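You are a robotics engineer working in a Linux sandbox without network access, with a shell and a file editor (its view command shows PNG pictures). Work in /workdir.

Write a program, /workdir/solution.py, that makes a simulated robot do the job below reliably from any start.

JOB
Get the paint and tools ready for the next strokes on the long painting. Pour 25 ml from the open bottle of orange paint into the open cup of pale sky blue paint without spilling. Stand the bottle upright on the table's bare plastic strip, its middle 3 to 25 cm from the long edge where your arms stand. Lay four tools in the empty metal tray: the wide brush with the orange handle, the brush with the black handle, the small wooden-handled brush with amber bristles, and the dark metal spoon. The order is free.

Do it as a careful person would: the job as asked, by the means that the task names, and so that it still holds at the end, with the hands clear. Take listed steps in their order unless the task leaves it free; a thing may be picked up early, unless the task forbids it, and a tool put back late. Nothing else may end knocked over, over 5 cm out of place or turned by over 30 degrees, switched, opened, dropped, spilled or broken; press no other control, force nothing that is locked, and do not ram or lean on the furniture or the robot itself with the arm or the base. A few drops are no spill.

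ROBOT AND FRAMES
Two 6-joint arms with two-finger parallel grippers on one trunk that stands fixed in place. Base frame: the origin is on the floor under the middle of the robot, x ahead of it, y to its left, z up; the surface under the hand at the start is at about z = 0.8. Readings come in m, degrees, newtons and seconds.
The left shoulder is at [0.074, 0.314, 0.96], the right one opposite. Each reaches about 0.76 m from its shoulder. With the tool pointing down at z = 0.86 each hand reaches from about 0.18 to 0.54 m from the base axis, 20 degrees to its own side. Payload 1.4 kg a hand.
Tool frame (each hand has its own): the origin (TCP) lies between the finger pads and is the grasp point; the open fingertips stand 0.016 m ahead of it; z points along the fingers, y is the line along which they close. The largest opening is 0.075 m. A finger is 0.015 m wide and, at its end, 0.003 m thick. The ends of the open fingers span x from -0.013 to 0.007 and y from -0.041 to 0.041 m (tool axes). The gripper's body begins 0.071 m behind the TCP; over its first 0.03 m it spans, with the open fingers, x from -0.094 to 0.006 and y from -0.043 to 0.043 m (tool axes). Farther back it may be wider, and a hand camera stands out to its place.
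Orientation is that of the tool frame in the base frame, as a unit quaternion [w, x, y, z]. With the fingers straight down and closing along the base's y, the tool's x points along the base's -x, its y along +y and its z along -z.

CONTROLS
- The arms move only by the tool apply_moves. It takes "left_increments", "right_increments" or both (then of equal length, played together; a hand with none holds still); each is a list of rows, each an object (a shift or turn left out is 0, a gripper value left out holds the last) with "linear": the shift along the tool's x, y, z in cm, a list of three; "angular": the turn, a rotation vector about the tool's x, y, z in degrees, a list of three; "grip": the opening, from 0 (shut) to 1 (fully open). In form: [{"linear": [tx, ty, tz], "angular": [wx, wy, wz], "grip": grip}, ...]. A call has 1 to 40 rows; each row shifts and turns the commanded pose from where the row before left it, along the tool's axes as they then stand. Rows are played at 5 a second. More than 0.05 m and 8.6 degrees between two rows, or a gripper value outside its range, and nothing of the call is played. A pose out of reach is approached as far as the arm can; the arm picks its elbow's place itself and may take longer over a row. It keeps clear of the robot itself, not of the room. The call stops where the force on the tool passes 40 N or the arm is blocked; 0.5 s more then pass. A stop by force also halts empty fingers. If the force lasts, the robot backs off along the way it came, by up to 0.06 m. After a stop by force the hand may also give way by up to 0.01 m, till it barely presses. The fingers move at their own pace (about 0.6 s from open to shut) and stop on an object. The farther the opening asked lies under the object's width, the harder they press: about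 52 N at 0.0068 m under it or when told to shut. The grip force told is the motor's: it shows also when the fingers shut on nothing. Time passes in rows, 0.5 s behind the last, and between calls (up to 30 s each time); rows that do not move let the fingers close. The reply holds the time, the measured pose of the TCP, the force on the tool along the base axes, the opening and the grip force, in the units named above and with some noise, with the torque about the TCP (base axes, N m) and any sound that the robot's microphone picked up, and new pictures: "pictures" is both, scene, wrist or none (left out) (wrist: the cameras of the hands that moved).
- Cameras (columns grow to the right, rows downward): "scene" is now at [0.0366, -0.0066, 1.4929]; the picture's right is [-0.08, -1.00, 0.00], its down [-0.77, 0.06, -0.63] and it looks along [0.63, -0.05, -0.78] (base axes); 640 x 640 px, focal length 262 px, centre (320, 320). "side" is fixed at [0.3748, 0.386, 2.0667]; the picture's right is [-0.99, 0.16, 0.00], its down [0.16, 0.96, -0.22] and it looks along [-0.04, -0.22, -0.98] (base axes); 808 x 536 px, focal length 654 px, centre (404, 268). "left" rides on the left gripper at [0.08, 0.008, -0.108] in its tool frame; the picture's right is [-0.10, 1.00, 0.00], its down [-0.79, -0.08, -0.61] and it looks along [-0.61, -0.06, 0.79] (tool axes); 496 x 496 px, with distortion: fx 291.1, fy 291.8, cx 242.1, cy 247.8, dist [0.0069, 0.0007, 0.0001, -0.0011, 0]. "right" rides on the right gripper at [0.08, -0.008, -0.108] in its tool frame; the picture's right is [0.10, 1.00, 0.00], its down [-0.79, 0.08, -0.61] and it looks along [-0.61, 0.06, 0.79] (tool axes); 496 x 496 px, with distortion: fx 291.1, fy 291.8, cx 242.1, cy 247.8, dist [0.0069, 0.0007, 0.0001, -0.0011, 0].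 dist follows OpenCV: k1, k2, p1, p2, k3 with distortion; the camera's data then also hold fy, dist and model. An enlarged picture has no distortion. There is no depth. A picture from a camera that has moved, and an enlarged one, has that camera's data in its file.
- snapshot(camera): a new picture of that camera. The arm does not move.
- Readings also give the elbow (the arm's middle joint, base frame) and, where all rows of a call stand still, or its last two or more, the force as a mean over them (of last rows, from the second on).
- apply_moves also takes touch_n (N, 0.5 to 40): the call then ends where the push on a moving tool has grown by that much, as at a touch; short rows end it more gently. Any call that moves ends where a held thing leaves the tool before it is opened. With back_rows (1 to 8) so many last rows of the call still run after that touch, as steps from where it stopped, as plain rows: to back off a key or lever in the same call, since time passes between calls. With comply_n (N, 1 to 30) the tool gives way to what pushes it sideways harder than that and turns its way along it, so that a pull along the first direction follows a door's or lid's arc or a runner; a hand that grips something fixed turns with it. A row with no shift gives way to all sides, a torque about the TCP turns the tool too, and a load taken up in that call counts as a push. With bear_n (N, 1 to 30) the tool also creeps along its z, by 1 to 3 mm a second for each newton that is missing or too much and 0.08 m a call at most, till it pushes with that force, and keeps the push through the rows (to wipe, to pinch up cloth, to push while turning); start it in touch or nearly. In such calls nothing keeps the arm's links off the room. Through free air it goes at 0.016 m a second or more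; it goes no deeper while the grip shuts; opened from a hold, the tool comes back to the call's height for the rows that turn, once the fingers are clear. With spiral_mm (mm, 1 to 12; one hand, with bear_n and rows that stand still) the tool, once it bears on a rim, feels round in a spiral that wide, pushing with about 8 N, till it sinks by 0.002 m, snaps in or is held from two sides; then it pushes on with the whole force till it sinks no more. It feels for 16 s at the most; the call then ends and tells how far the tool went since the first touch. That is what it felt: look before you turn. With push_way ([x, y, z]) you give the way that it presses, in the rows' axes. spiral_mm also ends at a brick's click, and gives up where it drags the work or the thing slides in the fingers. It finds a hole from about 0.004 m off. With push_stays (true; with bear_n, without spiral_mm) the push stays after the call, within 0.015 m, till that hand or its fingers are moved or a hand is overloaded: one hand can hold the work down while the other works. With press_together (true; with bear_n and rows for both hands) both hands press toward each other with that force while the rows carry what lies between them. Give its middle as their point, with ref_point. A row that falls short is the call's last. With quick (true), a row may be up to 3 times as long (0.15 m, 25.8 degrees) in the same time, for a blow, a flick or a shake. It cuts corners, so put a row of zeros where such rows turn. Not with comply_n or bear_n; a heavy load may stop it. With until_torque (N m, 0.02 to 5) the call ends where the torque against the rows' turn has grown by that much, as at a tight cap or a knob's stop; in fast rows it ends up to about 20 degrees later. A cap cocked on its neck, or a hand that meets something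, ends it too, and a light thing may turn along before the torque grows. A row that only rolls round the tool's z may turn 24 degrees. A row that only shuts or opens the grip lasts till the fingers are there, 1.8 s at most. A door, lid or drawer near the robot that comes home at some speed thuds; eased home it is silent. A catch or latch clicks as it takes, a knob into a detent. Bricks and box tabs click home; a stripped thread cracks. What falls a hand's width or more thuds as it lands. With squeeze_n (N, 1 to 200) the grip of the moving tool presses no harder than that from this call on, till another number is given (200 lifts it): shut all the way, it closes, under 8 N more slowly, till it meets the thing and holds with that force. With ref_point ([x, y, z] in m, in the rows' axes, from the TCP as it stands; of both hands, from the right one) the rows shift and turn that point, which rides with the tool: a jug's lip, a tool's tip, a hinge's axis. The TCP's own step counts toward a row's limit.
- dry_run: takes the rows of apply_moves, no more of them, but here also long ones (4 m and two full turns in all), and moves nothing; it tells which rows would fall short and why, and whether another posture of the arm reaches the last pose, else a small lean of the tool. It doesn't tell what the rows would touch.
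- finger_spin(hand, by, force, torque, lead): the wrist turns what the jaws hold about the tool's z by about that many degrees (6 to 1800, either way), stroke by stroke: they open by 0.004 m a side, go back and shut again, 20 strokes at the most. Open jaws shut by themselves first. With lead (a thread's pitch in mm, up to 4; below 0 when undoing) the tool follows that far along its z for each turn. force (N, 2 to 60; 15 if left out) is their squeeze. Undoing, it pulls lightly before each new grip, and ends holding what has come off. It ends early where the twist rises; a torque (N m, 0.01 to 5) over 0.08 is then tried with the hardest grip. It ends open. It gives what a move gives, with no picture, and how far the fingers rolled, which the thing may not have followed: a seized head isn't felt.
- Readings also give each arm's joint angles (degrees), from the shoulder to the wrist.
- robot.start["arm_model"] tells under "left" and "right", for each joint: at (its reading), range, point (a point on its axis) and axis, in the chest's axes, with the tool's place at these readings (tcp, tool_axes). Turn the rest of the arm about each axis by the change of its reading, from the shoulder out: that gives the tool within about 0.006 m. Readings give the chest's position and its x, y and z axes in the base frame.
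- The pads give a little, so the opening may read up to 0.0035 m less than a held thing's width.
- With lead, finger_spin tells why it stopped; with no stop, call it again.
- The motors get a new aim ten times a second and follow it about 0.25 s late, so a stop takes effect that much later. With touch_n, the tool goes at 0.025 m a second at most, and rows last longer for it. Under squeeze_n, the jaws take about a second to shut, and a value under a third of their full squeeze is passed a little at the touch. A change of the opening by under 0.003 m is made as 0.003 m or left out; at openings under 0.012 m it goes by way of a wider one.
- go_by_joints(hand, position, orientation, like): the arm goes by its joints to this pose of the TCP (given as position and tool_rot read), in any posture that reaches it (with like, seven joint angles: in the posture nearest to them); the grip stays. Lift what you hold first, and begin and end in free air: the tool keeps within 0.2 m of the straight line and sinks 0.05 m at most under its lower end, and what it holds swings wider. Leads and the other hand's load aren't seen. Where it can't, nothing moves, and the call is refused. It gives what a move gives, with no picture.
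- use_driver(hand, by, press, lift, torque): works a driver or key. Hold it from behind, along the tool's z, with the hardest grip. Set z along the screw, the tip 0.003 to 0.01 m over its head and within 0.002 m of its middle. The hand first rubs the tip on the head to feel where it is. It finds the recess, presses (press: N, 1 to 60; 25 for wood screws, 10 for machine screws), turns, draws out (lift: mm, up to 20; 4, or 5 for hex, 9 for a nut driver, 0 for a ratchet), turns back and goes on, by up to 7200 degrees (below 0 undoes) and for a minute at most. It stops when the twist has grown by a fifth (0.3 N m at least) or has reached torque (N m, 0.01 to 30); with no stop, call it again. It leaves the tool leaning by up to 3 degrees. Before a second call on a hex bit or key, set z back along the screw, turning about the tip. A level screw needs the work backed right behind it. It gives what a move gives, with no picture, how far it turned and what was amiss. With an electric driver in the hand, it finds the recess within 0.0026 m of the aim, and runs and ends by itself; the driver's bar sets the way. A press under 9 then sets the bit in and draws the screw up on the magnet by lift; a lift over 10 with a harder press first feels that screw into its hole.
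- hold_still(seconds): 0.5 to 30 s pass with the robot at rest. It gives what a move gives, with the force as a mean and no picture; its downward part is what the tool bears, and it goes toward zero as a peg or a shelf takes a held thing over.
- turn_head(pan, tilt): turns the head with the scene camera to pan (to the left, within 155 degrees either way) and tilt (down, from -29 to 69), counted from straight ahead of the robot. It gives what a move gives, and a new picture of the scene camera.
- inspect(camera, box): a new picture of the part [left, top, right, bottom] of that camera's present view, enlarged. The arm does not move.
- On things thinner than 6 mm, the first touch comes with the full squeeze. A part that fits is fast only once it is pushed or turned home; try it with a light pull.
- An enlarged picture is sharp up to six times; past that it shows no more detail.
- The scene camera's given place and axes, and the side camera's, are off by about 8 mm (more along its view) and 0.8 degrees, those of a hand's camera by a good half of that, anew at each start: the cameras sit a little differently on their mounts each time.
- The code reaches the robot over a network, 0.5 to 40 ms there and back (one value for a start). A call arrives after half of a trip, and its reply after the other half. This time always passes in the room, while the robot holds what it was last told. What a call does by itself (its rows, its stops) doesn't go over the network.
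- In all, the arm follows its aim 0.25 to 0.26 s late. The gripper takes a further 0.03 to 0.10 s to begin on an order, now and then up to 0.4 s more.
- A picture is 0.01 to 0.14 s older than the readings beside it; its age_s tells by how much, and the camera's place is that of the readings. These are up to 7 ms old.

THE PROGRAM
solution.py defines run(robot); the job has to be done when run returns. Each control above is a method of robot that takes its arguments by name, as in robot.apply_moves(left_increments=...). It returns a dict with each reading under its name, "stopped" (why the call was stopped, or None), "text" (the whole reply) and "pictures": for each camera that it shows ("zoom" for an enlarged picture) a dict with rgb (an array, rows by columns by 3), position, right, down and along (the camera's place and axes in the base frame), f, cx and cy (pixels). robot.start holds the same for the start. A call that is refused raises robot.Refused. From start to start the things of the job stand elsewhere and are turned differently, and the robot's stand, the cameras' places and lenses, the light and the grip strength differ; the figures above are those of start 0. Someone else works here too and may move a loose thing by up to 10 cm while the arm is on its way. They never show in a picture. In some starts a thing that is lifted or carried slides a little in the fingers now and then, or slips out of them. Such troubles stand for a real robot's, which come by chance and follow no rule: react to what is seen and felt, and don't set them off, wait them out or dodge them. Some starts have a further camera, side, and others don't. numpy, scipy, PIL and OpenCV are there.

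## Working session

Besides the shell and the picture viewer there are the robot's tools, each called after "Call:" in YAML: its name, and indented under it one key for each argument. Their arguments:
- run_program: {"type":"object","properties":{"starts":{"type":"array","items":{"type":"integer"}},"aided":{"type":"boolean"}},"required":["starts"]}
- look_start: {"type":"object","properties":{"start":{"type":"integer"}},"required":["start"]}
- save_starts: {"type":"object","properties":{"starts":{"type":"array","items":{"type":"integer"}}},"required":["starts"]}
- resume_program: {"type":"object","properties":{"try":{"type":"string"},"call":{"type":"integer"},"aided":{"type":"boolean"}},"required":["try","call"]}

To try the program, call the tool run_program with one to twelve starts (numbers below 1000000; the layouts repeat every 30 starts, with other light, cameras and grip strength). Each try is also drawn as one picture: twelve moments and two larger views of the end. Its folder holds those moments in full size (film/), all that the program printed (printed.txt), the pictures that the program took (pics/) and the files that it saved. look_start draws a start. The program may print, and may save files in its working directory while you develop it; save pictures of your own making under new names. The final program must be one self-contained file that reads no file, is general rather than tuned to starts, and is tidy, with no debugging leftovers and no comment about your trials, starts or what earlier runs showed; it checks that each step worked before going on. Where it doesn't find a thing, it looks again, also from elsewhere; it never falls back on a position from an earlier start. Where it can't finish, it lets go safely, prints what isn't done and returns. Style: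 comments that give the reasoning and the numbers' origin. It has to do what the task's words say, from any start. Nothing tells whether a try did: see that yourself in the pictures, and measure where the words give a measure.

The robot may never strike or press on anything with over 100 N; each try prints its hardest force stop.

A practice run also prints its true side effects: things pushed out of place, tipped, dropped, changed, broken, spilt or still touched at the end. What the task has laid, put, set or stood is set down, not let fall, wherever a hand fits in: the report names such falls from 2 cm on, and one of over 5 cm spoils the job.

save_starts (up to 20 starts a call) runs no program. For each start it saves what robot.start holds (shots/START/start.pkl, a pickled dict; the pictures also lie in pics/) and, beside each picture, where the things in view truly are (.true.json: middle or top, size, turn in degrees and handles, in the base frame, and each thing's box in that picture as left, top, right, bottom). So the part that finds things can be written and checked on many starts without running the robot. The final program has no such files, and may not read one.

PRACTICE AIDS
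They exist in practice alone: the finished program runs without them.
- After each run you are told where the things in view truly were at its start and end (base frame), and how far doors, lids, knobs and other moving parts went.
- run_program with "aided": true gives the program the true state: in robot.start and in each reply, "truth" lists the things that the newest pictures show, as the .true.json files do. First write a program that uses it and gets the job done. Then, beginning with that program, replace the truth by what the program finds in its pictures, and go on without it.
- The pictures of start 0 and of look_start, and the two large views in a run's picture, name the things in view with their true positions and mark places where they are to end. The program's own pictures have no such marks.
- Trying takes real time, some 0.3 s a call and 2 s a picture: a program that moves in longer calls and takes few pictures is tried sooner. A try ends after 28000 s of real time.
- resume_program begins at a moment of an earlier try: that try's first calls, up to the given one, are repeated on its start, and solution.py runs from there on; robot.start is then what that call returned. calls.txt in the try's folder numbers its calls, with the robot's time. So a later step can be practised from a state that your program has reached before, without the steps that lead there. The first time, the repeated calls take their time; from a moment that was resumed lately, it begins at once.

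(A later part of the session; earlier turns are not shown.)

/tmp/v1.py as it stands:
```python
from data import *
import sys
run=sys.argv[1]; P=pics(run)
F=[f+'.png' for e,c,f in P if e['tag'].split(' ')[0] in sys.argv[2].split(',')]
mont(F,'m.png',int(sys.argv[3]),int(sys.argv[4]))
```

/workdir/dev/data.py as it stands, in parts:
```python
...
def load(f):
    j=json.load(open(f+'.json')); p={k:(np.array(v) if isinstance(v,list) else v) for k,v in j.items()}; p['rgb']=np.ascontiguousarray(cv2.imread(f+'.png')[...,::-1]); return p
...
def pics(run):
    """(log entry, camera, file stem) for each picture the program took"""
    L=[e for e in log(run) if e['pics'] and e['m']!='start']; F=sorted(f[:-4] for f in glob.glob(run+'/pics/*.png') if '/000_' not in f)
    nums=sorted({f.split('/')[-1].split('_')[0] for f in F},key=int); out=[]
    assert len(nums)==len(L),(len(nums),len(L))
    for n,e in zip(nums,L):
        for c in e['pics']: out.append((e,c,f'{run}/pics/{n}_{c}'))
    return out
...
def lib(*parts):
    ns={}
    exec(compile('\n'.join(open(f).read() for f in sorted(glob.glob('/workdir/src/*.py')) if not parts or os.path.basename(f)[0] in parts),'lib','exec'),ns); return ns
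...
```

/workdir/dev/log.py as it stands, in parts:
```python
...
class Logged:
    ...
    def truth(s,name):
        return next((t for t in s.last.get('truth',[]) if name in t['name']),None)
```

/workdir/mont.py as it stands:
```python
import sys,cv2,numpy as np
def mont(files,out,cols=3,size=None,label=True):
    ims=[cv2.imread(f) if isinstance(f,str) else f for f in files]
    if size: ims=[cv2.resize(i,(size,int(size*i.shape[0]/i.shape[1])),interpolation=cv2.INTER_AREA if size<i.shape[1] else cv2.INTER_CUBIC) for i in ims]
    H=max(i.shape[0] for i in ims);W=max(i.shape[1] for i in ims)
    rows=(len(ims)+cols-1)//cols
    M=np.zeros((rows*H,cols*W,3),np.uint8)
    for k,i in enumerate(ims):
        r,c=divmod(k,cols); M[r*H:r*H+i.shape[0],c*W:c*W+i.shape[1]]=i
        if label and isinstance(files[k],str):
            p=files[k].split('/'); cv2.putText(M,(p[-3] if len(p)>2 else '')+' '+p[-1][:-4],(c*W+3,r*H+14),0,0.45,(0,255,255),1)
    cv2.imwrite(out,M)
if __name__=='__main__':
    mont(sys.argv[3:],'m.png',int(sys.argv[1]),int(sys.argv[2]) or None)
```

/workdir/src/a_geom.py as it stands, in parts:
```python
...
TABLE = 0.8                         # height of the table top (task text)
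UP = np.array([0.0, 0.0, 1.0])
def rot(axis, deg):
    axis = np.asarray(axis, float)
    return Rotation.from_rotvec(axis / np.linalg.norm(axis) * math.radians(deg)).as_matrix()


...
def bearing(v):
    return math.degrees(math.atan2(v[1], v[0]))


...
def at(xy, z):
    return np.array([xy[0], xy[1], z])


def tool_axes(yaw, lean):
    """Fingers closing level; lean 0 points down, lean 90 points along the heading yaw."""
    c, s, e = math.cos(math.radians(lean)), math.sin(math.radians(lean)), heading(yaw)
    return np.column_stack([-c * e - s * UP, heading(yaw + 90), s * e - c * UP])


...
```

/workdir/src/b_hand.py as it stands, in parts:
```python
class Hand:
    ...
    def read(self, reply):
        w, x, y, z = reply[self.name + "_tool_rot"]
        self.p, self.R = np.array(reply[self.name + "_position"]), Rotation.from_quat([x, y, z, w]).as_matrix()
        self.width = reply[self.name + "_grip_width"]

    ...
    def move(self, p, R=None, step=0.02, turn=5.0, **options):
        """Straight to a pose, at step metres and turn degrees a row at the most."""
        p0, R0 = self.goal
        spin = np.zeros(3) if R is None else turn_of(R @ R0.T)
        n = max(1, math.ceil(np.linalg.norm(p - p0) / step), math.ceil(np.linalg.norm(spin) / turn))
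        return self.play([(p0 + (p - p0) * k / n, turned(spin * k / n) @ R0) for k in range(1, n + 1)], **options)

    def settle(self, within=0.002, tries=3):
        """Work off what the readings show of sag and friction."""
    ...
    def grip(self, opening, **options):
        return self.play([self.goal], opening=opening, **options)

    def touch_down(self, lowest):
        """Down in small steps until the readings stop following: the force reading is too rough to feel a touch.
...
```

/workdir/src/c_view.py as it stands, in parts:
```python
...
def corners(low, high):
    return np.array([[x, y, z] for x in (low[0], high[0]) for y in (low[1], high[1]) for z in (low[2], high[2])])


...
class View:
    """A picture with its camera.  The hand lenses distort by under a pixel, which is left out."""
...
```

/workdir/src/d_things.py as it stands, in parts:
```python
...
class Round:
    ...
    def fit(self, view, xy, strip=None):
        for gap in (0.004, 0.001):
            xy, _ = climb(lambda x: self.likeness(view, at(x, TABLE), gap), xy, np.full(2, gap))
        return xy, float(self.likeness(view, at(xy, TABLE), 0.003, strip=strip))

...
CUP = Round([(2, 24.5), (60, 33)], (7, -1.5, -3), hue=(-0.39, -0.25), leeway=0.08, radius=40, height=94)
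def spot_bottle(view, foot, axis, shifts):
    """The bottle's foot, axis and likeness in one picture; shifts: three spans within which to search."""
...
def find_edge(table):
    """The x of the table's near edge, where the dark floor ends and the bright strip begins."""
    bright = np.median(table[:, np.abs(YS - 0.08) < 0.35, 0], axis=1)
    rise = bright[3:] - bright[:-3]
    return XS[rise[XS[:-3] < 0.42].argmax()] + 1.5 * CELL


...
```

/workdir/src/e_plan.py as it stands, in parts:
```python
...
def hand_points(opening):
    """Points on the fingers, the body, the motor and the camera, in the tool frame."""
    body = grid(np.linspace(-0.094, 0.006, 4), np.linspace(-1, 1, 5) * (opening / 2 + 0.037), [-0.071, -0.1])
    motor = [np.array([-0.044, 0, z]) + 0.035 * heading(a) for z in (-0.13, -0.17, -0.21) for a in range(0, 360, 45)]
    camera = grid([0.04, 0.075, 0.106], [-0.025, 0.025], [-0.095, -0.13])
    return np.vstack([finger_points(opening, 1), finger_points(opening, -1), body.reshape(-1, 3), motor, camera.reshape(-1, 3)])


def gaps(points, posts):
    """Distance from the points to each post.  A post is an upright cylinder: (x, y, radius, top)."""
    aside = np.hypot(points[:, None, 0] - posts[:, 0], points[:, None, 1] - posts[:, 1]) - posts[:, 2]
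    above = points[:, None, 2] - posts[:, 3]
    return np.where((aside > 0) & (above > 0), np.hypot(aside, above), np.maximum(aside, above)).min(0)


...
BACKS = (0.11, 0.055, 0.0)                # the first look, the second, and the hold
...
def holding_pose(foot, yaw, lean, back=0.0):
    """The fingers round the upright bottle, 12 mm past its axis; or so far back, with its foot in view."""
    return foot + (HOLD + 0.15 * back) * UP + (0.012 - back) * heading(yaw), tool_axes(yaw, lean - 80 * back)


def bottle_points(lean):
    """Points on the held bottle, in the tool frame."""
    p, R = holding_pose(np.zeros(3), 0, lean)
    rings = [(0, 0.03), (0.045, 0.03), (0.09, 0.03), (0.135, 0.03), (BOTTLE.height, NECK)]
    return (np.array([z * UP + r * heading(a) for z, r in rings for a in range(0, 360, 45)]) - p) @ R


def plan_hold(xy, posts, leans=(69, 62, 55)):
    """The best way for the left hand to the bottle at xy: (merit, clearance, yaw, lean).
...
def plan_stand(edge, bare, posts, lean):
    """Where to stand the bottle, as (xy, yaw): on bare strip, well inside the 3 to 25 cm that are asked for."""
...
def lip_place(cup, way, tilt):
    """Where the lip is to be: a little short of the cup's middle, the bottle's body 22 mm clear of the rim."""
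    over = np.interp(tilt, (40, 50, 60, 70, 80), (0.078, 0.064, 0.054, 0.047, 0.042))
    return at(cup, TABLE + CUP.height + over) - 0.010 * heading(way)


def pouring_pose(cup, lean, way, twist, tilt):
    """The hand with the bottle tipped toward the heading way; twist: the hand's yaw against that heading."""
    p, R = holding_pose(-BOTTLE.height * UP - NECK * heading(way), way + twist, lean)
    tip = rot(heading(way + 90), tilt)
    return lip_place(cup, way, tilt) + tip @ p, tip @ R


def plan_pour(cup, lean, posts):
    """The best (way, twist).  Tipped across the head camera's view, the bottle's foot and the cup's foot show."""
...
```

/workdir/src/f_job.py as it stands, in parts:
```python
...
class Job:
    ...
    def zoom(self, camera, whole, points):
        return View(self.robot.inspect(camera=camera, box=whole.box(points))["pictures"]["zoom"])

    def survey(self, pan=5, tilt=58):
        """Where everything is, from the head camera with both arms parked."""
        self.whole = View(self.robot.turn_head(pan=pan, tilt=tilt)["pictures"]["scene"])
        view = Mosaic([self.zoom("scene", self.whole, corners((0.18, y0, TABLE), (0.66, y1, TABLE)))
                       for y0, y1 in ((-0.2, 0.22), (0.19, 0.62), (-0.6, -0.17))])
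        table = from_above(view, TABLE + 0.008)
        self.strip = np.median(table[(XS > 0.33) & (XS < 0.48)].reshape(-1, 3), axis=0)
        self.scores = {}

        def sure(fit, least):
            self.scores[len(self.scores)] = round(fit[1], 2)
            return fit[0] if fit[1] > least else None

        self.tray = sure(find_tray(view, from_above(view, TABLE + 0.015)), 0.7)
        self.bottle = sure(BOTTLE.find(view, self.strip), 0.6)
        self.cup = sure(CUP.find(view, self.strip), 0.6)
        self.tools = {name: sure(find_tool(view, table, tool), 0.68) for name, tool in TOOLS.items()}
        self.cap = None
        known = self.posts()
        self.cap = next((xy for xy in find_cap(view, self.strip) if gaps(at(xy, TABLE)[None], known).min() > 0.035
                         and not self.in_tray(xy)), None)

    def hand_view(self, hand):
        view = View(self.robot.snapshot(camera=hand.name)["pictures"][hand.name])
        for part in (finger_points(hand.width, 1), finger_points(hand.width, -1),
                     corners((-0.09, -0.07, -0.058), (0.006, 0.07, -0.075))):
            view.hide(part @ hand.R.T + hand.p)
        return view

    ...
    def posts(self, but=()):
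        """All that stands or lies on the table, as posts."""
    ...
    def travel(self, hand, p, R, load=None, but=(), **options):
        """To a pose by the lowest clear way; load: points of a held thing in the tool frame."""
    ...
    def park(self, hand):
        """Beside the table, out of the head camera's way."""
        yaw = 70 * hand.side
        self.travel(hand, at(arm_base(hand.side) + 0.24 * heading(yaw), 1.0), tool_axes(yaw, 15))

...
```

```bash
cd /workdir && cat > /tmp/a.py <<'E'
from data import *
globals().update(lib())
cup=np.array([0.52,0.21]); post=np.array([[*cup,0.04,0.894]])
for lean in (69,55):
  for tw in (10,20,30):
    o=''
    for tilt in (40,55,70,80,88):
        p,R=pouring_pose(cup,lean,-88,tw,tilt); H=hand_points(0.06); g=[gaps((x@R.T+p)[None],post)[0] for x in H]
        o+=' | %d hand %2.0f %s bot %2.0f'%(tilt,min(g)*1e3,(H[np.argmin(g)]*1e3).round().astype(int),gaps(bottle_points(lean)@R.T+p,post)[0]*1e3)
    print(lean,tw,o)
E
./py /tmp/a.py
```

```text
69 10  | 40 hand 16 [-10 -30  16] bot 19 | 55 hand 22 [-10 -30  16] bot 22 | 70 hand 32 [-22 -30   0] bot 28 | 80 hand 37 [-22 -30   0] bot 27 | 88 hand 43 [-22 -30   0] bot 30
69 20  | 40 hand 11 [ -4 -33  16] bot 21 | 55 hand 18 [-10 -30  16] bot 24 | 70 hand 27 [-22 -30   0] bot 30 | 80 hand 32 [-22 -30   0] bot 28 | 88 hand 39 [-22 -38   0] bot 31
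69 30  | 40 hand  6 [ -4 -33  16] bot 20 | 55 hand 14 [-10 -33  16] bot 23 | 70 hand 21 [-22 -38   0] bot 29 | 80 hand 27 [-22 -38   0] bot 27 | 88 hand 32 [-40 -44 -20] bot 30
55 10  | 40 hand 14 [-10 -30  16] bot 19 | 55 hand 23 [-22 -30   0] bot 22 | 70 hand 29 [-22 -30   0] bot 28 | 80 hand 32 [-40 -30 -20] bot 27 | 88 hand 36 [-40 -30 -20] bot 30
55 20  | 40 hand  9 [-10 -33  16] bot 21 | 55 hand 18 [-22 -38   0] bot 24 | 70 hand 24 [-22 -30   0] bot 30 | 80 hand 25 [-40 -44 -20] bot 28 | 88 hand 29 [-40 -44 -20] bot 31
55 30  | 40 hand  5 [-10 -33  16] bot 20 | 55 hand 12 [-22 -38   0] bot 23 | 70 hand 18 [-40 -44 -20] bot 29 | 80 hand 18 [-40 -44 -20] bot 27 | 88 hand 21 [-80 -63 -55] bot 30
```

```bash
cd /workdir && sed -i 's/np.interp(tilt, (40, 50, 60, 70, 80), (0.078, 0.064, 0.054, 0.047, 0.042))/np.interp(tilt, (40, 60, 70, 80), (0.1, 0.058, 0.048, 0.042))/' src/e_plan.py && cat > dev/e_pour.py <<'E'
def P(*a): print(*[np.round(x,4) if isinstance(x,(np.ndarray,float)) else x for x in a],file=_F,flush=True)
def tint(view,cup):
    a=np.radians(np.linspace(-40,40,9)+bearing(view.eye[:2]-cup)); z=np.linspace(0.006,0.03,7)[:,None]
    pts=np.stack([cup[0]+(0.025+z*0.13)*np.cos(a),cup[1]+(0.025+z*0.13)*np.sin(a),TABLE+z+0*a],-1)
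    return np.median(view.read(pts)[0].reshape(-1,3),0)
def run(robot):
    global _F; _F=open('notes.txt','w'); np.set_printoptions(suppress=True,linewidth=200)
    robot=Logged(robot); j=Job(robot); hand=j.hands[1]; right=j.hands[-1]
    def tr(n='squeeze bottle'): return robot.truth(n)
    for h in j.hands.values():
        h.move(at(h.p,1.0),step=0.03); j.park(h)
    robot.tag='survey'; j.survey(); P(j.scores,j.cap,j.bottle,j.cup,tr()['centre'],tr('blue paint cup')['centre'])
    def cupzoom(): return j.zoom('scene',j.whole,corners((*(j.cup-0.05),TABLE),(*(j.cup+0.05),TABLE+0.1)))
    robot.tag='cup0'; cupzoom()
    _,_,yaw,lean=plan_hold(j.bottle,j.posts(['bottle'])); foot,axis=at(j.bottle,TABLE),UP
    for back,span in zip(BACKS,([0.05,0.05,0.03],[0.012,0.012,0.008],[0.012,0.012,0.008])):
        p,R=holding_pose(foot,yaw,lean,back)
        if back==BACKS[0]: j.travel(hand,p,R,opening=0.075)
        else: hand.move(p,R,step=0.01)
        hand.settle(); robot.tag='look %.3f'%back
        f2,axis,score=spot_bottle(j.hand_view(hand),foot,UP,np.diag(span)@rot(UP,yaw).T)
        P('look',back,'shift',(f2-foot)@rot(UP,yaw)*1000,'axis',np.degrees(axis@rot(UP,yaw))[:2],score,tr()['centre'],tr()['tilt'])
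        if back>0: foot=f2
        if back==BACKS[1]: hand.move(*holding_pose(foot,yaw,lean,back)); hand.settle()
    hand.grip(0,squeeze_n=40); robot.tag='held'; j.hand_view(hand); P('grip',hand.width,tr()['centre'],tr()['tilt'])
    hand.move(hand.goal[0]+0.04*UP,step=0.01); hand.settle(0.004); robot.tag='lifted'; j.hand_view(hand); P('lift',hand.width,tr()['centre'],tr()['tilt'])
    offset=foot-at(j.bottle,TABLE); P('offset',offset*1000); load=bottle_points(lean); j.bottle=None
    way,twist=plan_pour(j.cup,lean,j.posts()); P('plan',yaw,lean,way,twist)
    p0,R0=holding_pose(np.zeros(3),0,lean); foot_h,axis_h=-p0@R0,UP@R0
    def goal(tilt):
        p,R=pouring_pose(j.cup,lean,way,twist,tilt); return p+offset,R
    j.travel(hand,*goal(40),load); hand.settle()
    def align(tilt):
        robot.tag='align %d %.1f %d %d'%(tilt,way,twist,lean)
        v=j.zoom('scene',j.whole,np.vstack([at(j.cup,TABLE)+corners((-0.06,-0.06,0),(0.06,0.06,0.1)),hand.p+hand.R@foot_h+corners([-0.07]*3,[0.07]*3)]))
        f0=hand.p+hand.R@foot_h-offset; line=(f0-v.eye)/np.linalg.norm(f0-v.eye); a=np.cross(line,UP); a/=np.linalg.norm(a)
        f,ax,s=spot_bottle(v,f0,hand.R@axis_h,np.array([a*0.035,np.cross(line,a)*0.035,line*0.0015]))
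        P('align',tilt,'offset',offset*1000,'shift',(f-f0)*1000,'axis',ax,hand.R@axis_h,s,'cup',CUP.fit(v,j.cup,j.strip),tr()['centre'],tr()['tilt'])
        j.hand_view(hand)
        return f-f0+0.158*(ax-hand.R@axis_h)*0.5
    offset=offset-align(40); hand.move(*goal(52),step=0.008,turn=3); hand.settle()
    offset=offset-align(52); hand.move(*goal(54),step=0.008,turn=3); hand.settle()
    # observer
    def observe(tag):
        robot.tag=tag; w=View(robot.snapshot(camera='right')['pictures']['right']); j.zoom('right',w,at(j.cup,TABLE)+corners((-0.06,-0.03,-0.02),(0.06,0.03,0.17)))
    j.travel(right,at(j.cup+[-0.07,-0.22],0.97),tool_axes(70,62)); observe('obs0')
    robot.tag='pour'; t0=tint(cupzoom(),j.cup); tilt=54; last=0; T=robot.last['time']
    while tilt<92:
        hand.move(*goal(tilt)); t=tint(cupzoom(),j.cup)-t0; ml=t[2]/0.4*25; now=robot.last['time']; flow=(ml-last)/(now-T); last,T=ml,now
        P('%.1f'%now,'%.1f'%tilt,'read %.1f'%math.degrees(math.acos((hand.R@axis_h)[2])),tr()['tilt'],(hand.p-hand.goal[0])*1000,t,'ml %.1f flow %.2f'%(ml,flow))
        if ml+flow*0.7>25: break
        tilt+=1.5 if ml<1 else float(np.clip(0.8*(min(1.5,0.3+(25-ml)/6)-flow),-0.5,0.8))
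    align(tilt)if False else None
    hand.move(*goal(tilt-25),turn=6); robot.hold_still(seconds=1.5); robot.tag='pour'; P('end',tint(cupzoom(),j.cup)-t0); observe('obs1')
    hand.move(*goal(40)); j.park(right)
    spot,yaw=plan_stand(j.edge,lambda xy:1,j.posts(),lean); P('stand',j.edge,spot,yaw,tr('front strip'))
    offset=foot-at(foot,TABLE); p,R=holding_pose(at(spot,TABLE)+offset,yaw,lean)
    j.travel(hand,p+0.04*UP,R,load); hand.settle(); robot.tag='lifted'; j.hand_view(hand); P('over',tr()['centre'],tr()['tilt'])
    ok=hand.touch_down(p[2]-0.04); robot.tag='down'; j.hand_view(hand); P('down',ok,(hand.p-p)*1000,(hand.goal[0]-p)*1000,tr()['centre'],tr()['tilt'])
    hand.grip(0.075); robot.tag='open'; j.hand_view(hand); P('open',(hand.p-p)*1000,tr()['centre'],tr()['tilt'])
    hand.move(*holding_pose(at(spot,TABLE)+offset,yaw,lean,0.11),step=0.012); j.hand_view(hand); P('back',tr()['centre'],tr()['tilt'])
    j.bottle=spot; j.park(hand); robot.tag='cup1'; cupzoom(); robot.tag='survey'; j.survey(); P(j.scores,j.bottle,j.cup)
E
python3 - <<'E'
s=open('/workdir/src/f_job.py').read()
s=s.replace("        self.scores = {}\n","        self.edge = find_edge(table)\n        self.scores = {}\n")
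open('/workdir/src/f_job.py','w').write(s)
E
./build e_pour
```

```text
(no output)
```

Call:
run_program:
  starts: [0,12]
  aided: true

```text
start 0: the program ran to its end; ended at 108 s after 132 calls; force stops 0; side effects: none; picture: runs/018_start0/film.png
truly, at the start (base frame, m): orange squeeze bottle middle [0.539, 0.444, 0.879], turned 92.0 degrees; sky blue paint cup middle [0.52, 0.21, 0.847], turned -90.0 degrees; bare front strip top [0.41, 0.081, 0.8], turned -90.0 degrees; wide orange brush middle [0.417, 0.127, 0.809], turned 177.0 degrees; metal drip tray middle [0.425, -0.13, 0.811], turned 0.0 degrees; black mop brush middle [0.421, 0.036, 0.81], turned 0.0 degrees; small amber brush middle [0.428, -0.35, 0.804], turned -25.0 degrees; old spoon middle [0.343, 0.254, 0.803], turned -130.0 degrees; orange nozzle tip middle [0.4, 0.5, 0.851], turned -90.0 degrees; orange nozzle cap middle [0.4, 0.5, 0.826], turned -90.0 degrees; sky blue cup lid middle [0.48, 0.6, 0.803], turned -90.0 degrees; canvas riser middle [0.73, -0.192, 0.83], turned -76.0 degrees; aqua cup lid middle [0.673, 0.613, 0.886], turned 10.0 degrees; aqua paint cup middle [0.673, 0.613, 0.843], turned 10.0 degrees; viridian cup lid middle [0.719, 0.532, 0.898], turned -50.0 degrees; viridian paint cup middle [0.719, 0.531, 0.849], turned -50.0 degrees
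truly, at the end (base frame, m): orange squeeze bottle middle [0.446, 0.408, 0.879], turned 85.0 degrees; sky blue paint cup middle [0.52, 0.21, 0.847], turned -90.0 degrees; bare front strip top [0.41, 0.081, 0.8], turned -90.0 degrees; wide orange brush middle [0.417, 0.127, 0.809], turned 177.0 degrees; metal drip tray middle [0.425, -0.13, 0.811], turned 0.0 degrees; black mop brush middle [0.421, 0.036, 0.81], turned 0.0 degrees; small amber brush middle [0.428, -0.35, 0.804], turned -25.0 degrees; old spoon middle [0.343, 0.254, 0.803], turned -130.0 degrees; orange nozzle tip middle [0.4, 0.5, 0.851], turned -90.0 degrees; orange nozzle cap middle [0.4, 0.5, 0.826], turned -90.0 degrees; sky blue cup lid middle [0.48, 0.6, 0.803], turned -90.0 degrees

start 12: the program crashed; ended at 101 s after 126 calls; force stops 0; side effects: none; picture: runs/018_start12/film.png
truly, at the start (base frame, m): orange squeeze bottle middle [0.376, 0.402, 0.879], turned 66.0 degrees; sky blue paint cup middle [0.47, 0.26, 0.847], turned -90.0 degrees; bare front strip top [0.36, 0.131, 0.8], turned -90.0 degrees; wide orange brush middle [0.371, 0.165, 0.809], turned 0.0 degrees; metal drip tray middle [0.375, -0.08, 0.811], turned 0.0 degrees; black mop brush middle [0.371, 0.086, 0.81], turned 0.0 degrees; small amber brush middle [0.272, -0.286, 0.804], turned -129.0 degrees; old spoon middle [0.261, 0.3, 0.803], turned 89.0 degrees; orange nozzle cap middle [0.35, 0.55, 0.826], turned -90.0 degrees; canvas riser middle [0.676, 0.424, 0.83], turned -90.0 degrees; canvas riser middle [0.68, -0.142, 0.83], turned -76.0 degrees; sky blue cup lid middle [0.43, 0.65, 0.803], turned -90.0 degrees; viridian cup lid middle [0.669, 0.582, 0.898], turned -50.0 degrees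; viridian paint cup middle [0.669, 0.581, 0.849], turned -50.0 degrees; spray trigger middle [0.806, -0.36, 0.956], turned to -0.0 degrees (shut 0.0, open 20.0); spray bottle middle [0.822, -0.332, 0.877], turned 60.0 degrees
truly, at the end (base frame, m): orange squeeze bottle middle [0.367, 0.321, 0.879], turned 53.0 degrees; sky blue paint cup middle [0.47, 0.26, 0.847], turned -90.0 degrees; bare front strip top [0.36, 0.131, 0.8], turned -90.0 degrees; wide orange brush middle [0.371, 0.165, 0.809], turned 0.0 degrees; metal drip tray middle [0.375, -0.08, 0.811], turned 0.0 degrees; black mop brush middle [0.371, 0.086, 0.81], turned 0.0 degrees; small amber brush middle [0.272, -0.286, 0.804], turned -129.0 degrees; old spoon middle [0.261, 0.3, 0.803], turned 89.0 degrees; orange nozzle tip middle [0.35, 0.55, 0.851], turned -90.0 degrees; orange nozzle cap middle [0.35, 0.55, 0.826], turned -90.0 degrees; sky blue cup lid middle [0.43, 0.65, 0.803], turned -90.0 degrees; canvas riser middle [0.676, 0.424, 0.83], turned -90.0 degrees
truly, parts that move: spray trigger turns from 0 (shut) to 20 (open) degrees: -0 at the start, -0 to -0 on the way, -0 at the end; teal nozzle tip turns from 0 (shut) to 130 (open) degrees: -0 at the start, -0 to -0 on the way, -0 at the end
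Traceback (most recent call last):
  File "solution.py", line 940, in run
    j.bottle=spot; j.park(hand); robot.tag='cup1'; cupzoom(); robot.tag='survey'; j.survey(); P(j.scores,j.bottle,j.cup)
                   ~~~~~~^^^^^^
  File "solution.py", line 811, in park
    self.travel(hand, at(arm_base(hand.side) + 0.24 * heading(yaw), 1.0), tool_axes(yaw, 15))
    ~~~~~~~~~~~^^^^^^^^^^^^^^^^^^^^^^^^^^^^^^^^^^^^^^^^^^^^^^^^^^^^^^^^^^^^^^^^^^^^^^^^^^^^^^
  File "solution.py", line 806, in travel
    raise Setback(hand.stopped)
<run_path>.Setback: left hand out of reach, approached as far as the arm can
```

```bash
cd /workdir && cat runs/018_start0/notes.txt; cat runs/018_start12/notes.txt; ./py /tmp/v1.py runs/018_start0 look,held,lifted,align,obs0,obs1,down,open 7 280
```

```text
{0: np.float32(0.95), 1: 0.93, 2: 0.97, 3: 0.91, 4: 0.92, 5: 0.89, 6: 0.83} [0.378 0.492] [0.5209 0.445 ] [0.4981 0.213 ] [0.539, 0.444, 0.879] [0.52, 0.21, 0.847]
look 0.11 shift [  6.0222 -13.7333 -13.1842] axis [0.0718 3.3967] 0.9484 [0.539, 0.444, 0.879] 0
look 0.055 shift [ 3.1825 -2.342   0.2108] axis [0.1217 3.4142] 0.966 [0.539, 0.444, 0.879] 0
look 0.0 shift [ 6.2577 -0.168  -2.8184] axis [0.138  3.5576] 0.953 [0.542, 0.444, 0.879] 0
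grip 0.0573 [0.544, 0.437, 0.88] 1
lift 0.0572 [0.543, 0.437, 0.915] 2
offset [ 13.6036 -12.5732 -12.9734]
plan 17.4588 69 -86.8519 20
align 40 offset [ 13.6036 -12.5732 -12.9734] shift [  4.5796 -26.0799 -11.2009] axis [ 0.0238 -0.6544  0.7558] [ 0.0261 -0.648   0.7611] 0.5827 cup (array([0.49796086, 0.21276423]), 0.9547756995090291) [0.515, 0.262, 0.931] 40
align 52 offset [ 9.2123 14.0069 -1.3492] shift [-0.09   -2.2965 -1.4162] axis [ 0.0424 -0.7887  0.6133] [ 0.0432 -0.7878  0.6144] 0.5618 cup (array([0.49802262, 0.21280184]), 0.9537512748684126) [0.509, 0.297, 0.928] 51
52.7 54.0 read 53.9 53 [ 0.7316 -0.0629  0.4102] [-0.0003  0.0019  0.0007] ml 0.0 flow 0.05
53.4 55.5 read 55.3 55 [1.1843 0.3794 1.398 ] [-0.0015  0.0042 -0.0007] ml -0.0 flow -0.13
54.1 57.0 read 56.9 56 [1.0346 0.1654 1.3612] [-0.0009 -0.0001  0.0012] ml 0.1 flow 0.17
55.0 58.5 read 58.4 57 [ 1.4824 -0.1042 -0.099 ] [-0.0015  0.0031  0.0027] ml 0.2 flow 0.10
55.7 60.0 read 59.9 59 [ 0.6278  0.0712 -1.5814] [-0.0038  0.0011  0.0021] ml 0.1 flow -0.05
56.4 61.5 read 61.0 60 [ 0.8706  0.2921 -1.3348] [-0.003   0.0019  0.002 ] ml 0.1 flow -0.01
57.2 63.0 read 62.8 62 [-0.3891 -0.0408 -2.5081] [-0.0016  0.0022  0.0002] ml 0.0 flow -0.14
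57.9 64.5 read 63.9 63 [ 0.1487 -0.4272 -2.7999] [-0.0016  0.0013  0.0007] ml 0.0 flow 0.05
58.6 66.0 read 65.6 65 [ 0.4838 -0.7665 -2.4091] [-0.001   0.003   0.0017] ml 0.1 flow 0.09
59.4 67.5 read 67.1 66 [ 0.4164 -0.1582 -1.6345] [-0.0015  0.004   0.0025] ml 0.2 flow 0.07
60.1 69.0 read 68.5 67 [-0.8537 -0.2021 -3.8748] [-0.0031  0.0017  0.0028] ml 0.2 flow 0.03
60.8 70.5 read 69.9 69 [-0.4265 -0.2976 -3.0286] [-0.003   0.0025  0.0014] ml 0.1 flow -0.13
61.5 72.0 read 71.2 70 [-0.4019  0.3554 -3.4949] [-0.0042  0.0074  0.0034] ml 0.2 flow 0.18
62.3 73.5 read 73.0 72 [-0.18    0.9574 -3.8722] [-0.0066  0.0029  0.0004] ml 0.0 flow -0.23
63.0 75.0 read 74.1 73 [ 0.4392  0.0086 -4.4593] [-0.0072  0.004   0.0035] ml 0.2 flow 0.28
63.7 76.5 read 75.7 74 [ 0.7557  0.2092 -3.8549] [-0.0044  0.0052  0.0013] ml 0.1 flow -0.20
64.5 78.0 read 77.2 76 [ 0.7694 -0.8405 -3.7577] [-0.0067  0.009   0.0026] ml 0.2 flow 0.10
65.2 79.5 read 78.7 77 [ 1.4804 -1.2404 -4.0664] [-0.0069  0.0052  0.0028] ml 0.2 flow 0.01
65.9 81.0 read 80.1 79 [ 1.5886 -0.3903 -3.4797] [-0.0073  0.0045  0.0024] ml 0.2 flow -0.03
66.7 82.5 read 81.7 80 [ 1.0941 -0.6902 -3.8963] [-0.0222  0.0169 -0.0151] ml -0.9 flow -1.37
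67.5 84.0 read 83.1 82 [ 1.3969 -1.6399 -3.9148] [-0.0213  0.0173 -0.016 ] ml -1.0 flow -0.07
68.2 85.5 read 84.6 83 [ 1.3968 -0.4395 -4.134 ] [-0.0242  0.0134 -0.0143] ml -0.9 flow 0.15
68.9 87.0 read 86.1 85 [ 1.9941 -0.7889 -4.8525] [-0.0202  0.0153 -0.0152] ml -1.0 flow -0.09
69.7 88.5 read 87.5 86 [ 2.5885 -0.4882 -3.969 ] [-0.0253  0.0171 -0.0115] ml -0.7 flow 0.29
70.4 90.0 read 88.9 88 [ 3.0802 -0.3375 -4.2822] [-0.0245  0.0182 -0.0135] ml -0.8 flow -0.18
71.1 91.5 read 90.4 89 [ 2.5692  0.0633 -3.3908] [-0.0269  0.0201 -0.0143] ml -0.9 flow -0.07
end [-0.1053  0.1461  0.3414]
stand 0.244 [0.424 0.395] 14.6273 {'name': 'bare front strip', 'top': [0.41, 0.081, 0.8], 'size': [1.16, 0.25], 'yaw': -90.0}
over [0.433, 0.4, 0.913] 5
down True [3.7889 1.1696 8.8734] [  0.   0. -10.] [0.437, 0.401, 0.882] 8
open [ 6.1889  1.7696 11.4734] [0.446, 0.408, 0.879] 0
back [0.446, 0.408, 0.879] 0
{0: np.float32(0.95), 1: 0.91, 2: 0.39, 3: 0.91, 4: 0.91, 5: 0.89, 6: 0.82} [0.4305 0.4101] None
{0: np.float32(0.95), 1: 0.89, 2: 0.97, 3: 0.93, 4: 0.92, 5: 0.79, 6: 0.84} [0.342 0.532] [0.3724 0.3964] [0.4617 0.2559] [0.376, 0.402, 0.879] [0.47, 0.26, 0.847]
look 0.11 shift [ 1.5382  7.2397 13.08  ] axis [-0.0197 -0.5818] 0.9542 [0.376, 0.402, 0.879] 0
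look 0.055 shift [-2.0996  2.5211 -0.5048] axis [-0.0161 -0.3963] 0.9589 [0.376, 0.402, 0.879] 0
look 0.0 shift [-0.7309  0.7425 -1.0995] axis [-0.0522 -0.6967] 0.9549 [0.376, 0.402, 0.879] 0
grip 0.0583 [0.375, 0.404, 0.879] 0
lift 0.0583 [0.372, 0.403, 0.918] 2
offset [-3.413   9.1619 12.5752]
plan 17.1399 55 -80.9977 20
align 40 offset [-3.413   9.1619 12.5752] shift [-10.9927   7.5313  -3.0808] axis [ 0.0997 -0.6288  0.7711] [ 0.0966 -0.6411  0.7613] 0.7868 cup (array([0.46179836, 0.25609925]), 0.9702446071307853) [0.444, 0.342, 0.946] 40
align 52 offset [ 7.3373  0.6564 14.8798] shift [ 0.9508 -1.6898 -0.6853] axis [ 0.1254 -0.763   0.6341] [ 0.1177 -0.775   0.6209] 0.8946 cup (array([0.46172822, 0.25595565]), 0.9712263607278921) [0.456, 0.341, 0.938] 51
50.6 54.0 read 53.9 53 [-0.8864  1.0094 -1.6542] [-0.0013 -0.0003 -0.0026] ml -0.2 flow -0.20
51.4 55.5 read 55.4 55 [-0.6363 -0.638   0.8335] [ 0.0016  0.0019 -0.0015] ml -0.1 flow 0.09
52.2 57.0 read 56.6 56 [-0.6931 -1.2421  1.9968] [-0.0036  0.0008 -0.0021] ml -0.1 flow -0.05
52.9 58.5 read 57.7 57 [-0.4568 -1.4023  3.2366] [-0.0037 -0.0006  0.0012] ml 0.1 flow 0.30
53.7 60.0 read 59.3 59 [-0.5276 -0.818   2.8542] [-0.0028  0.0059  0.0014] ml 0.1 flow 0.02
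54.5 61.5 read 60.8 60 [-1.8055 -1.0886  1.9008] [-0.0038  0.0075  0.0009] ml 0.1 flow -0.04
55.3 63.0 read 62.5 62 [-1.8907 -0.5136  0.7275] [-0.0029  0.0033  0.002 ] ml 0.1 flow 0.09
56.1 64.5 read 63.8 63 [-1.7831 -0.4925 -0.9643] [-0.0035  0.008   0.0028] ml 0.2 flow 0.06
56.8 66.0 read 65.2 64 [-1.3829 -1.3248 -0.4736] [-0.0051  0.0064  0.0048] ml 0.3 flow 0.18
57.6 67.5 read 66.5 66 [-2.0902 -1.1102 -3.0989] [-0.0063  0.0065  0.0042] ml 0.3 flow -0.05
58.3 69.0 read 68.0 67 [-1.805  -1.4482 -2.2392] [-0.0099  0.0054  0.0056] ml 0.3 flow 0.12
59.1 70.5 read 69.4 69 [-1.4273 -0.7384 -2.1931] [-0.0103  0.011   0.0035] ml 0.2 flow -0.16
59.9 72.0 read 71.0 70 [-0.7573 -1.8805 -3.0593] [-0.0142  0.0081  0.0057] ml 0.4 flow 0.18
60.6 73.5 read 72.3 71 [-0.6949 -1.4742 -2.9366] [-0.0121  0.0098  0.008 ] ml 0.5 flow 0.20
61.4 75.0 read 73.7 73 [-0.0402 -1.9192 -2.1237] [-0.0139  0.0137  0.0078] ml 0.5 flow -0.02
62.2 76.5 read 75.0 74 [-0.6933 -1.7153 -4.3193] [-0.0163  0.0103  0.0081] ml 0.5 flow 0.02
62.9 78.0 read 76.9 76 [-0.3542 -1.4623 -4.3221] [-0.0181  0.0194 -0.0097] ml -0.6 flow -1.59
63.7 79.5 read 78.0 77 [-0.4229 -1.3601 -4.0308] [-0.0164  0.0196 -0.0082] ml -0.5 flow 0.12
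64.5 81.0 read 79.8 79 [-0.5994 -0.6084 -3.6441] [-0.0209  0.0209 -0.0086] ml -0.5 flow -0.03
65.2 82.5 read 80.8 80 [-0.0837 -1.5072 -3.7607] [-0.0208  0.0197 -0.0039] ml -0.2 flow 0.42
66.0 84.0 read 82.6 82 [ 0.0241 -0.6564 -3.3792] [-0.0231  0.0224 -0.0028] ml -0.2 flow 0.08
66.8 85.5 read 84.1 83 [ 0.424  -0.356  -2.9984] [-0.0249  0.0217 -0.0066] ml -0.4 flow -0.29
67.5 87.0 read 85.7 85 [-0.0839  0.2941 -3.4169] [-0.0286  0.0254 -0.0043] ml -0.3 flow 0.20
68.3 88.5 read 87.0 86 [ 0.6003  0.1937 -3.4334] [-0.0294  0.0298  0.0073] ml 0.5 flow 0.91
69.0 90.0 read 88.8 88 [ 0.5767  0.7428 -2.3466] [-0.0392  0.0307  0.0515] ml 3.2 flow 3.95
69.8 89.5 read 88.7 88 [ 0.5854  1.1876 -1.7093] [-0.0754  0.0781  0.1422] ml 8.9 flow 7.08
70.6 89.0 read 88.7 88 [ 0.7933  1.1379 -0.7716] [-0.1256  0.1534  0.3022] ml 18.9 flow 12.50
end [-0.0612  0.0808  0.2557]
stand 0.216 [0.356 0.32 ] 3.8655 {'name': 'bare front strip', 'top': [0.36, 0.131, 0.8], 'size': [1.16, 0.25], 'yaw': -90.0}
over [0.359, 0.32, 0.917] 0
down True [5.7273 0.191  2.0248] [  0.   0. -10.] [0.366, 0.32, 0.879] 0
open [ 7.7273 -0.209   3.5248] [0.367, 0.321, 0.879] 0
back [0.367, 0.321, 0.879] 0
```

View /workdir/m.png

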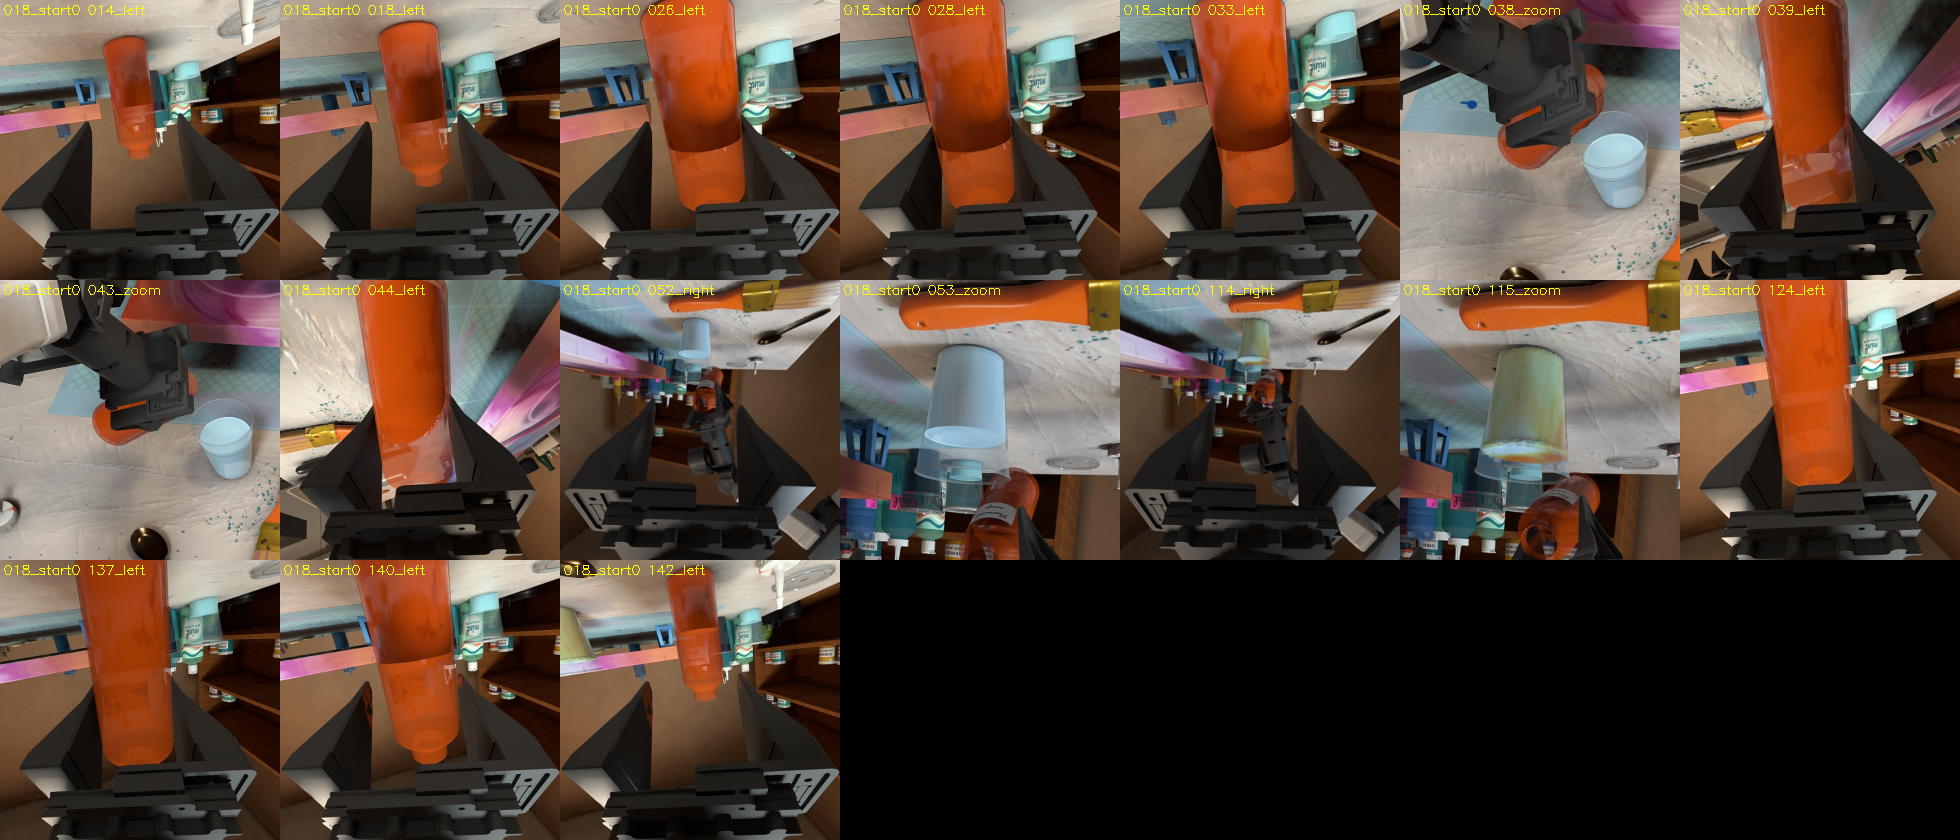

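```bash
cd /workdir && cat > /tmp/a.py <<'E'
from data import *
F=[]
for run in ('runs/018_start0','runs/018_start12'):
    P=pics(run); f=[f+'.png' for e,c,f in P if e['tag']=='pour']; F+=f[-13:]+[f+'.png' for e,c,f in P if e['tag']=='obs1' and c=='zoom']
mont(F,'m.png',7,280)
E
./py /tmp/a.py
```

```text
(no output)
```

View /workdir/m.png

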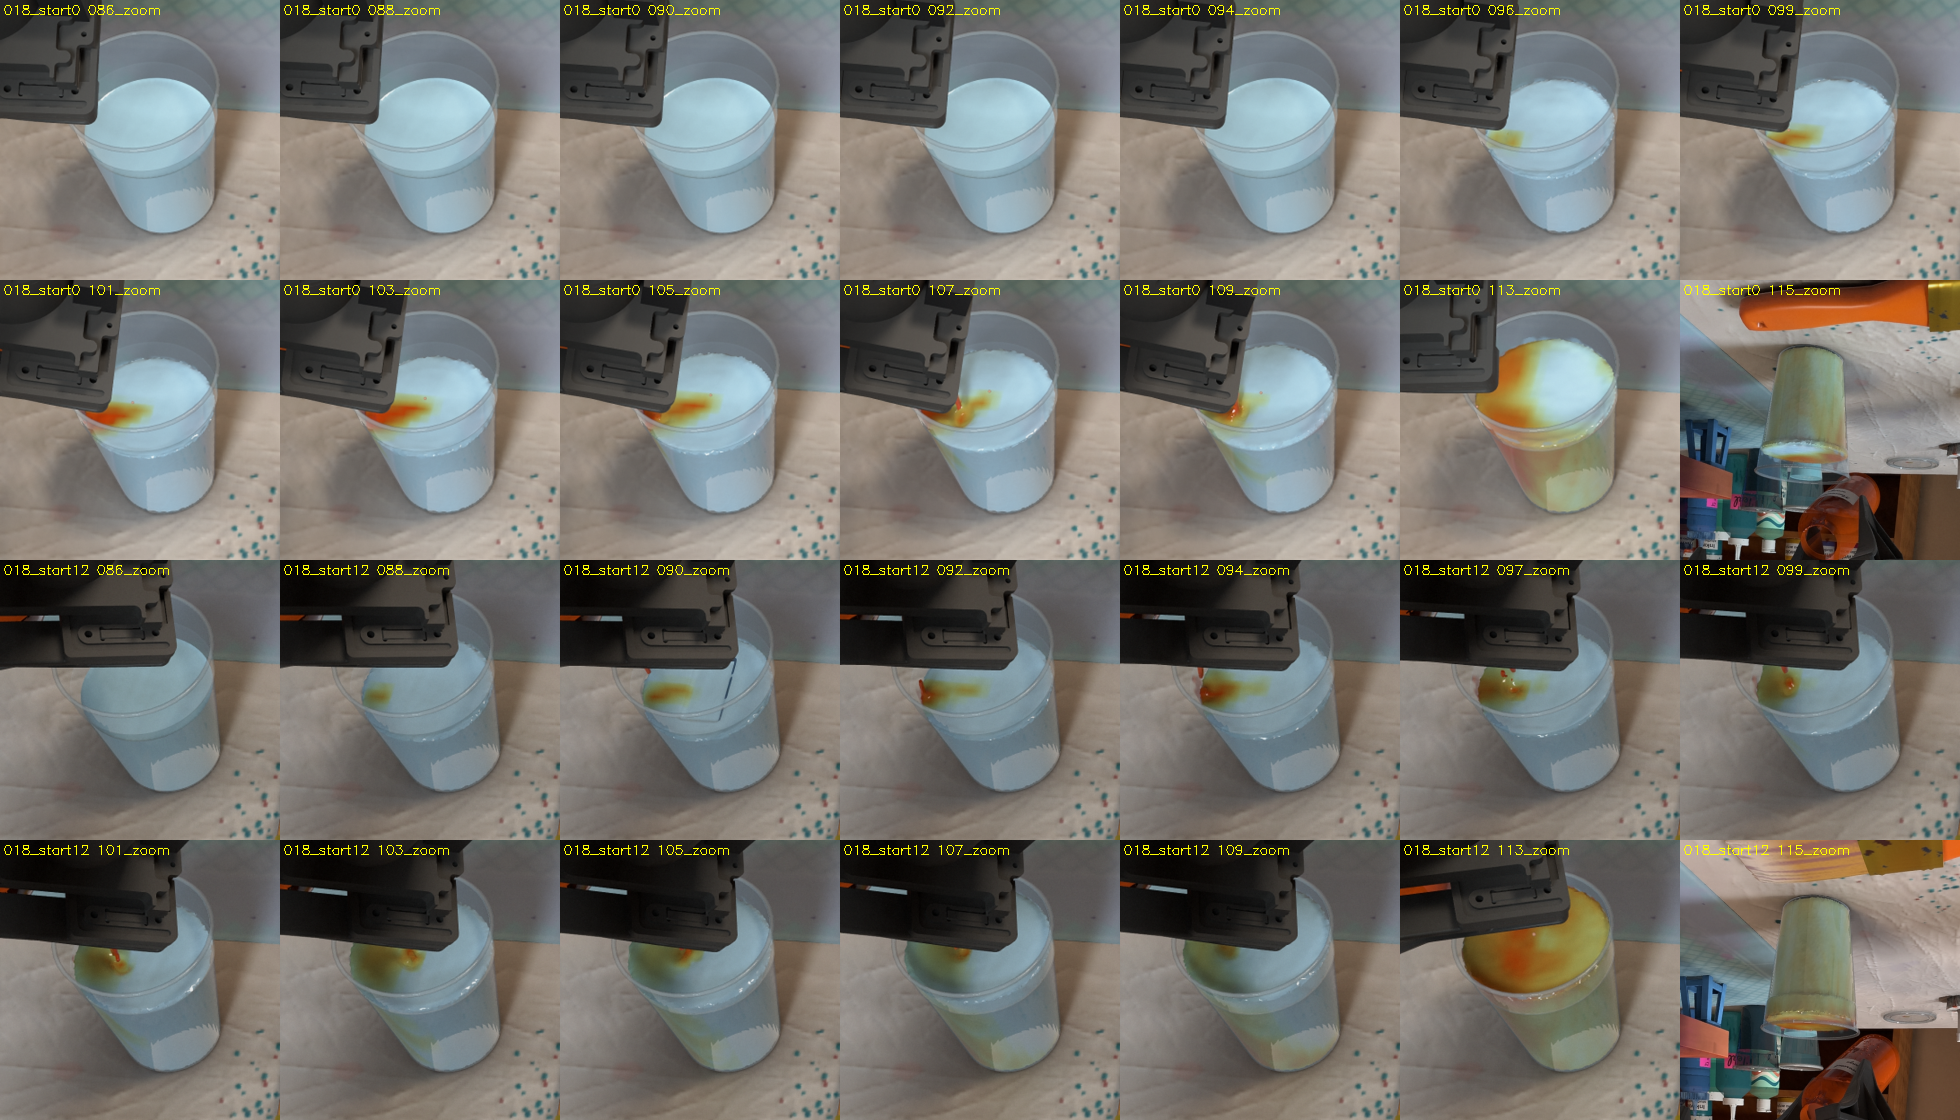

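```bash
cd /workdir && cat > /tmp/a.py <<'E'
from data import *
run='runs/018_start0'; P=pics(run)
g=lambda t:[f+'.png' for e,c,f in P if e['tag']==t and c=='zoom']
p=g('pour')
mont([p[-9],p[-7],p[-3],p[-1],g('cup1')[0],g('obs1')[0]],'m.png',3,640)
print([json.load(open(f[:-4]+'.json'))['f'] for f in (p[0],g('obs1')[0])], cv2.imread(p[0]).shape)
E
./py /tmp/a.py
```

```text
[3417.6, 741.8] (640, 640, 3)
```

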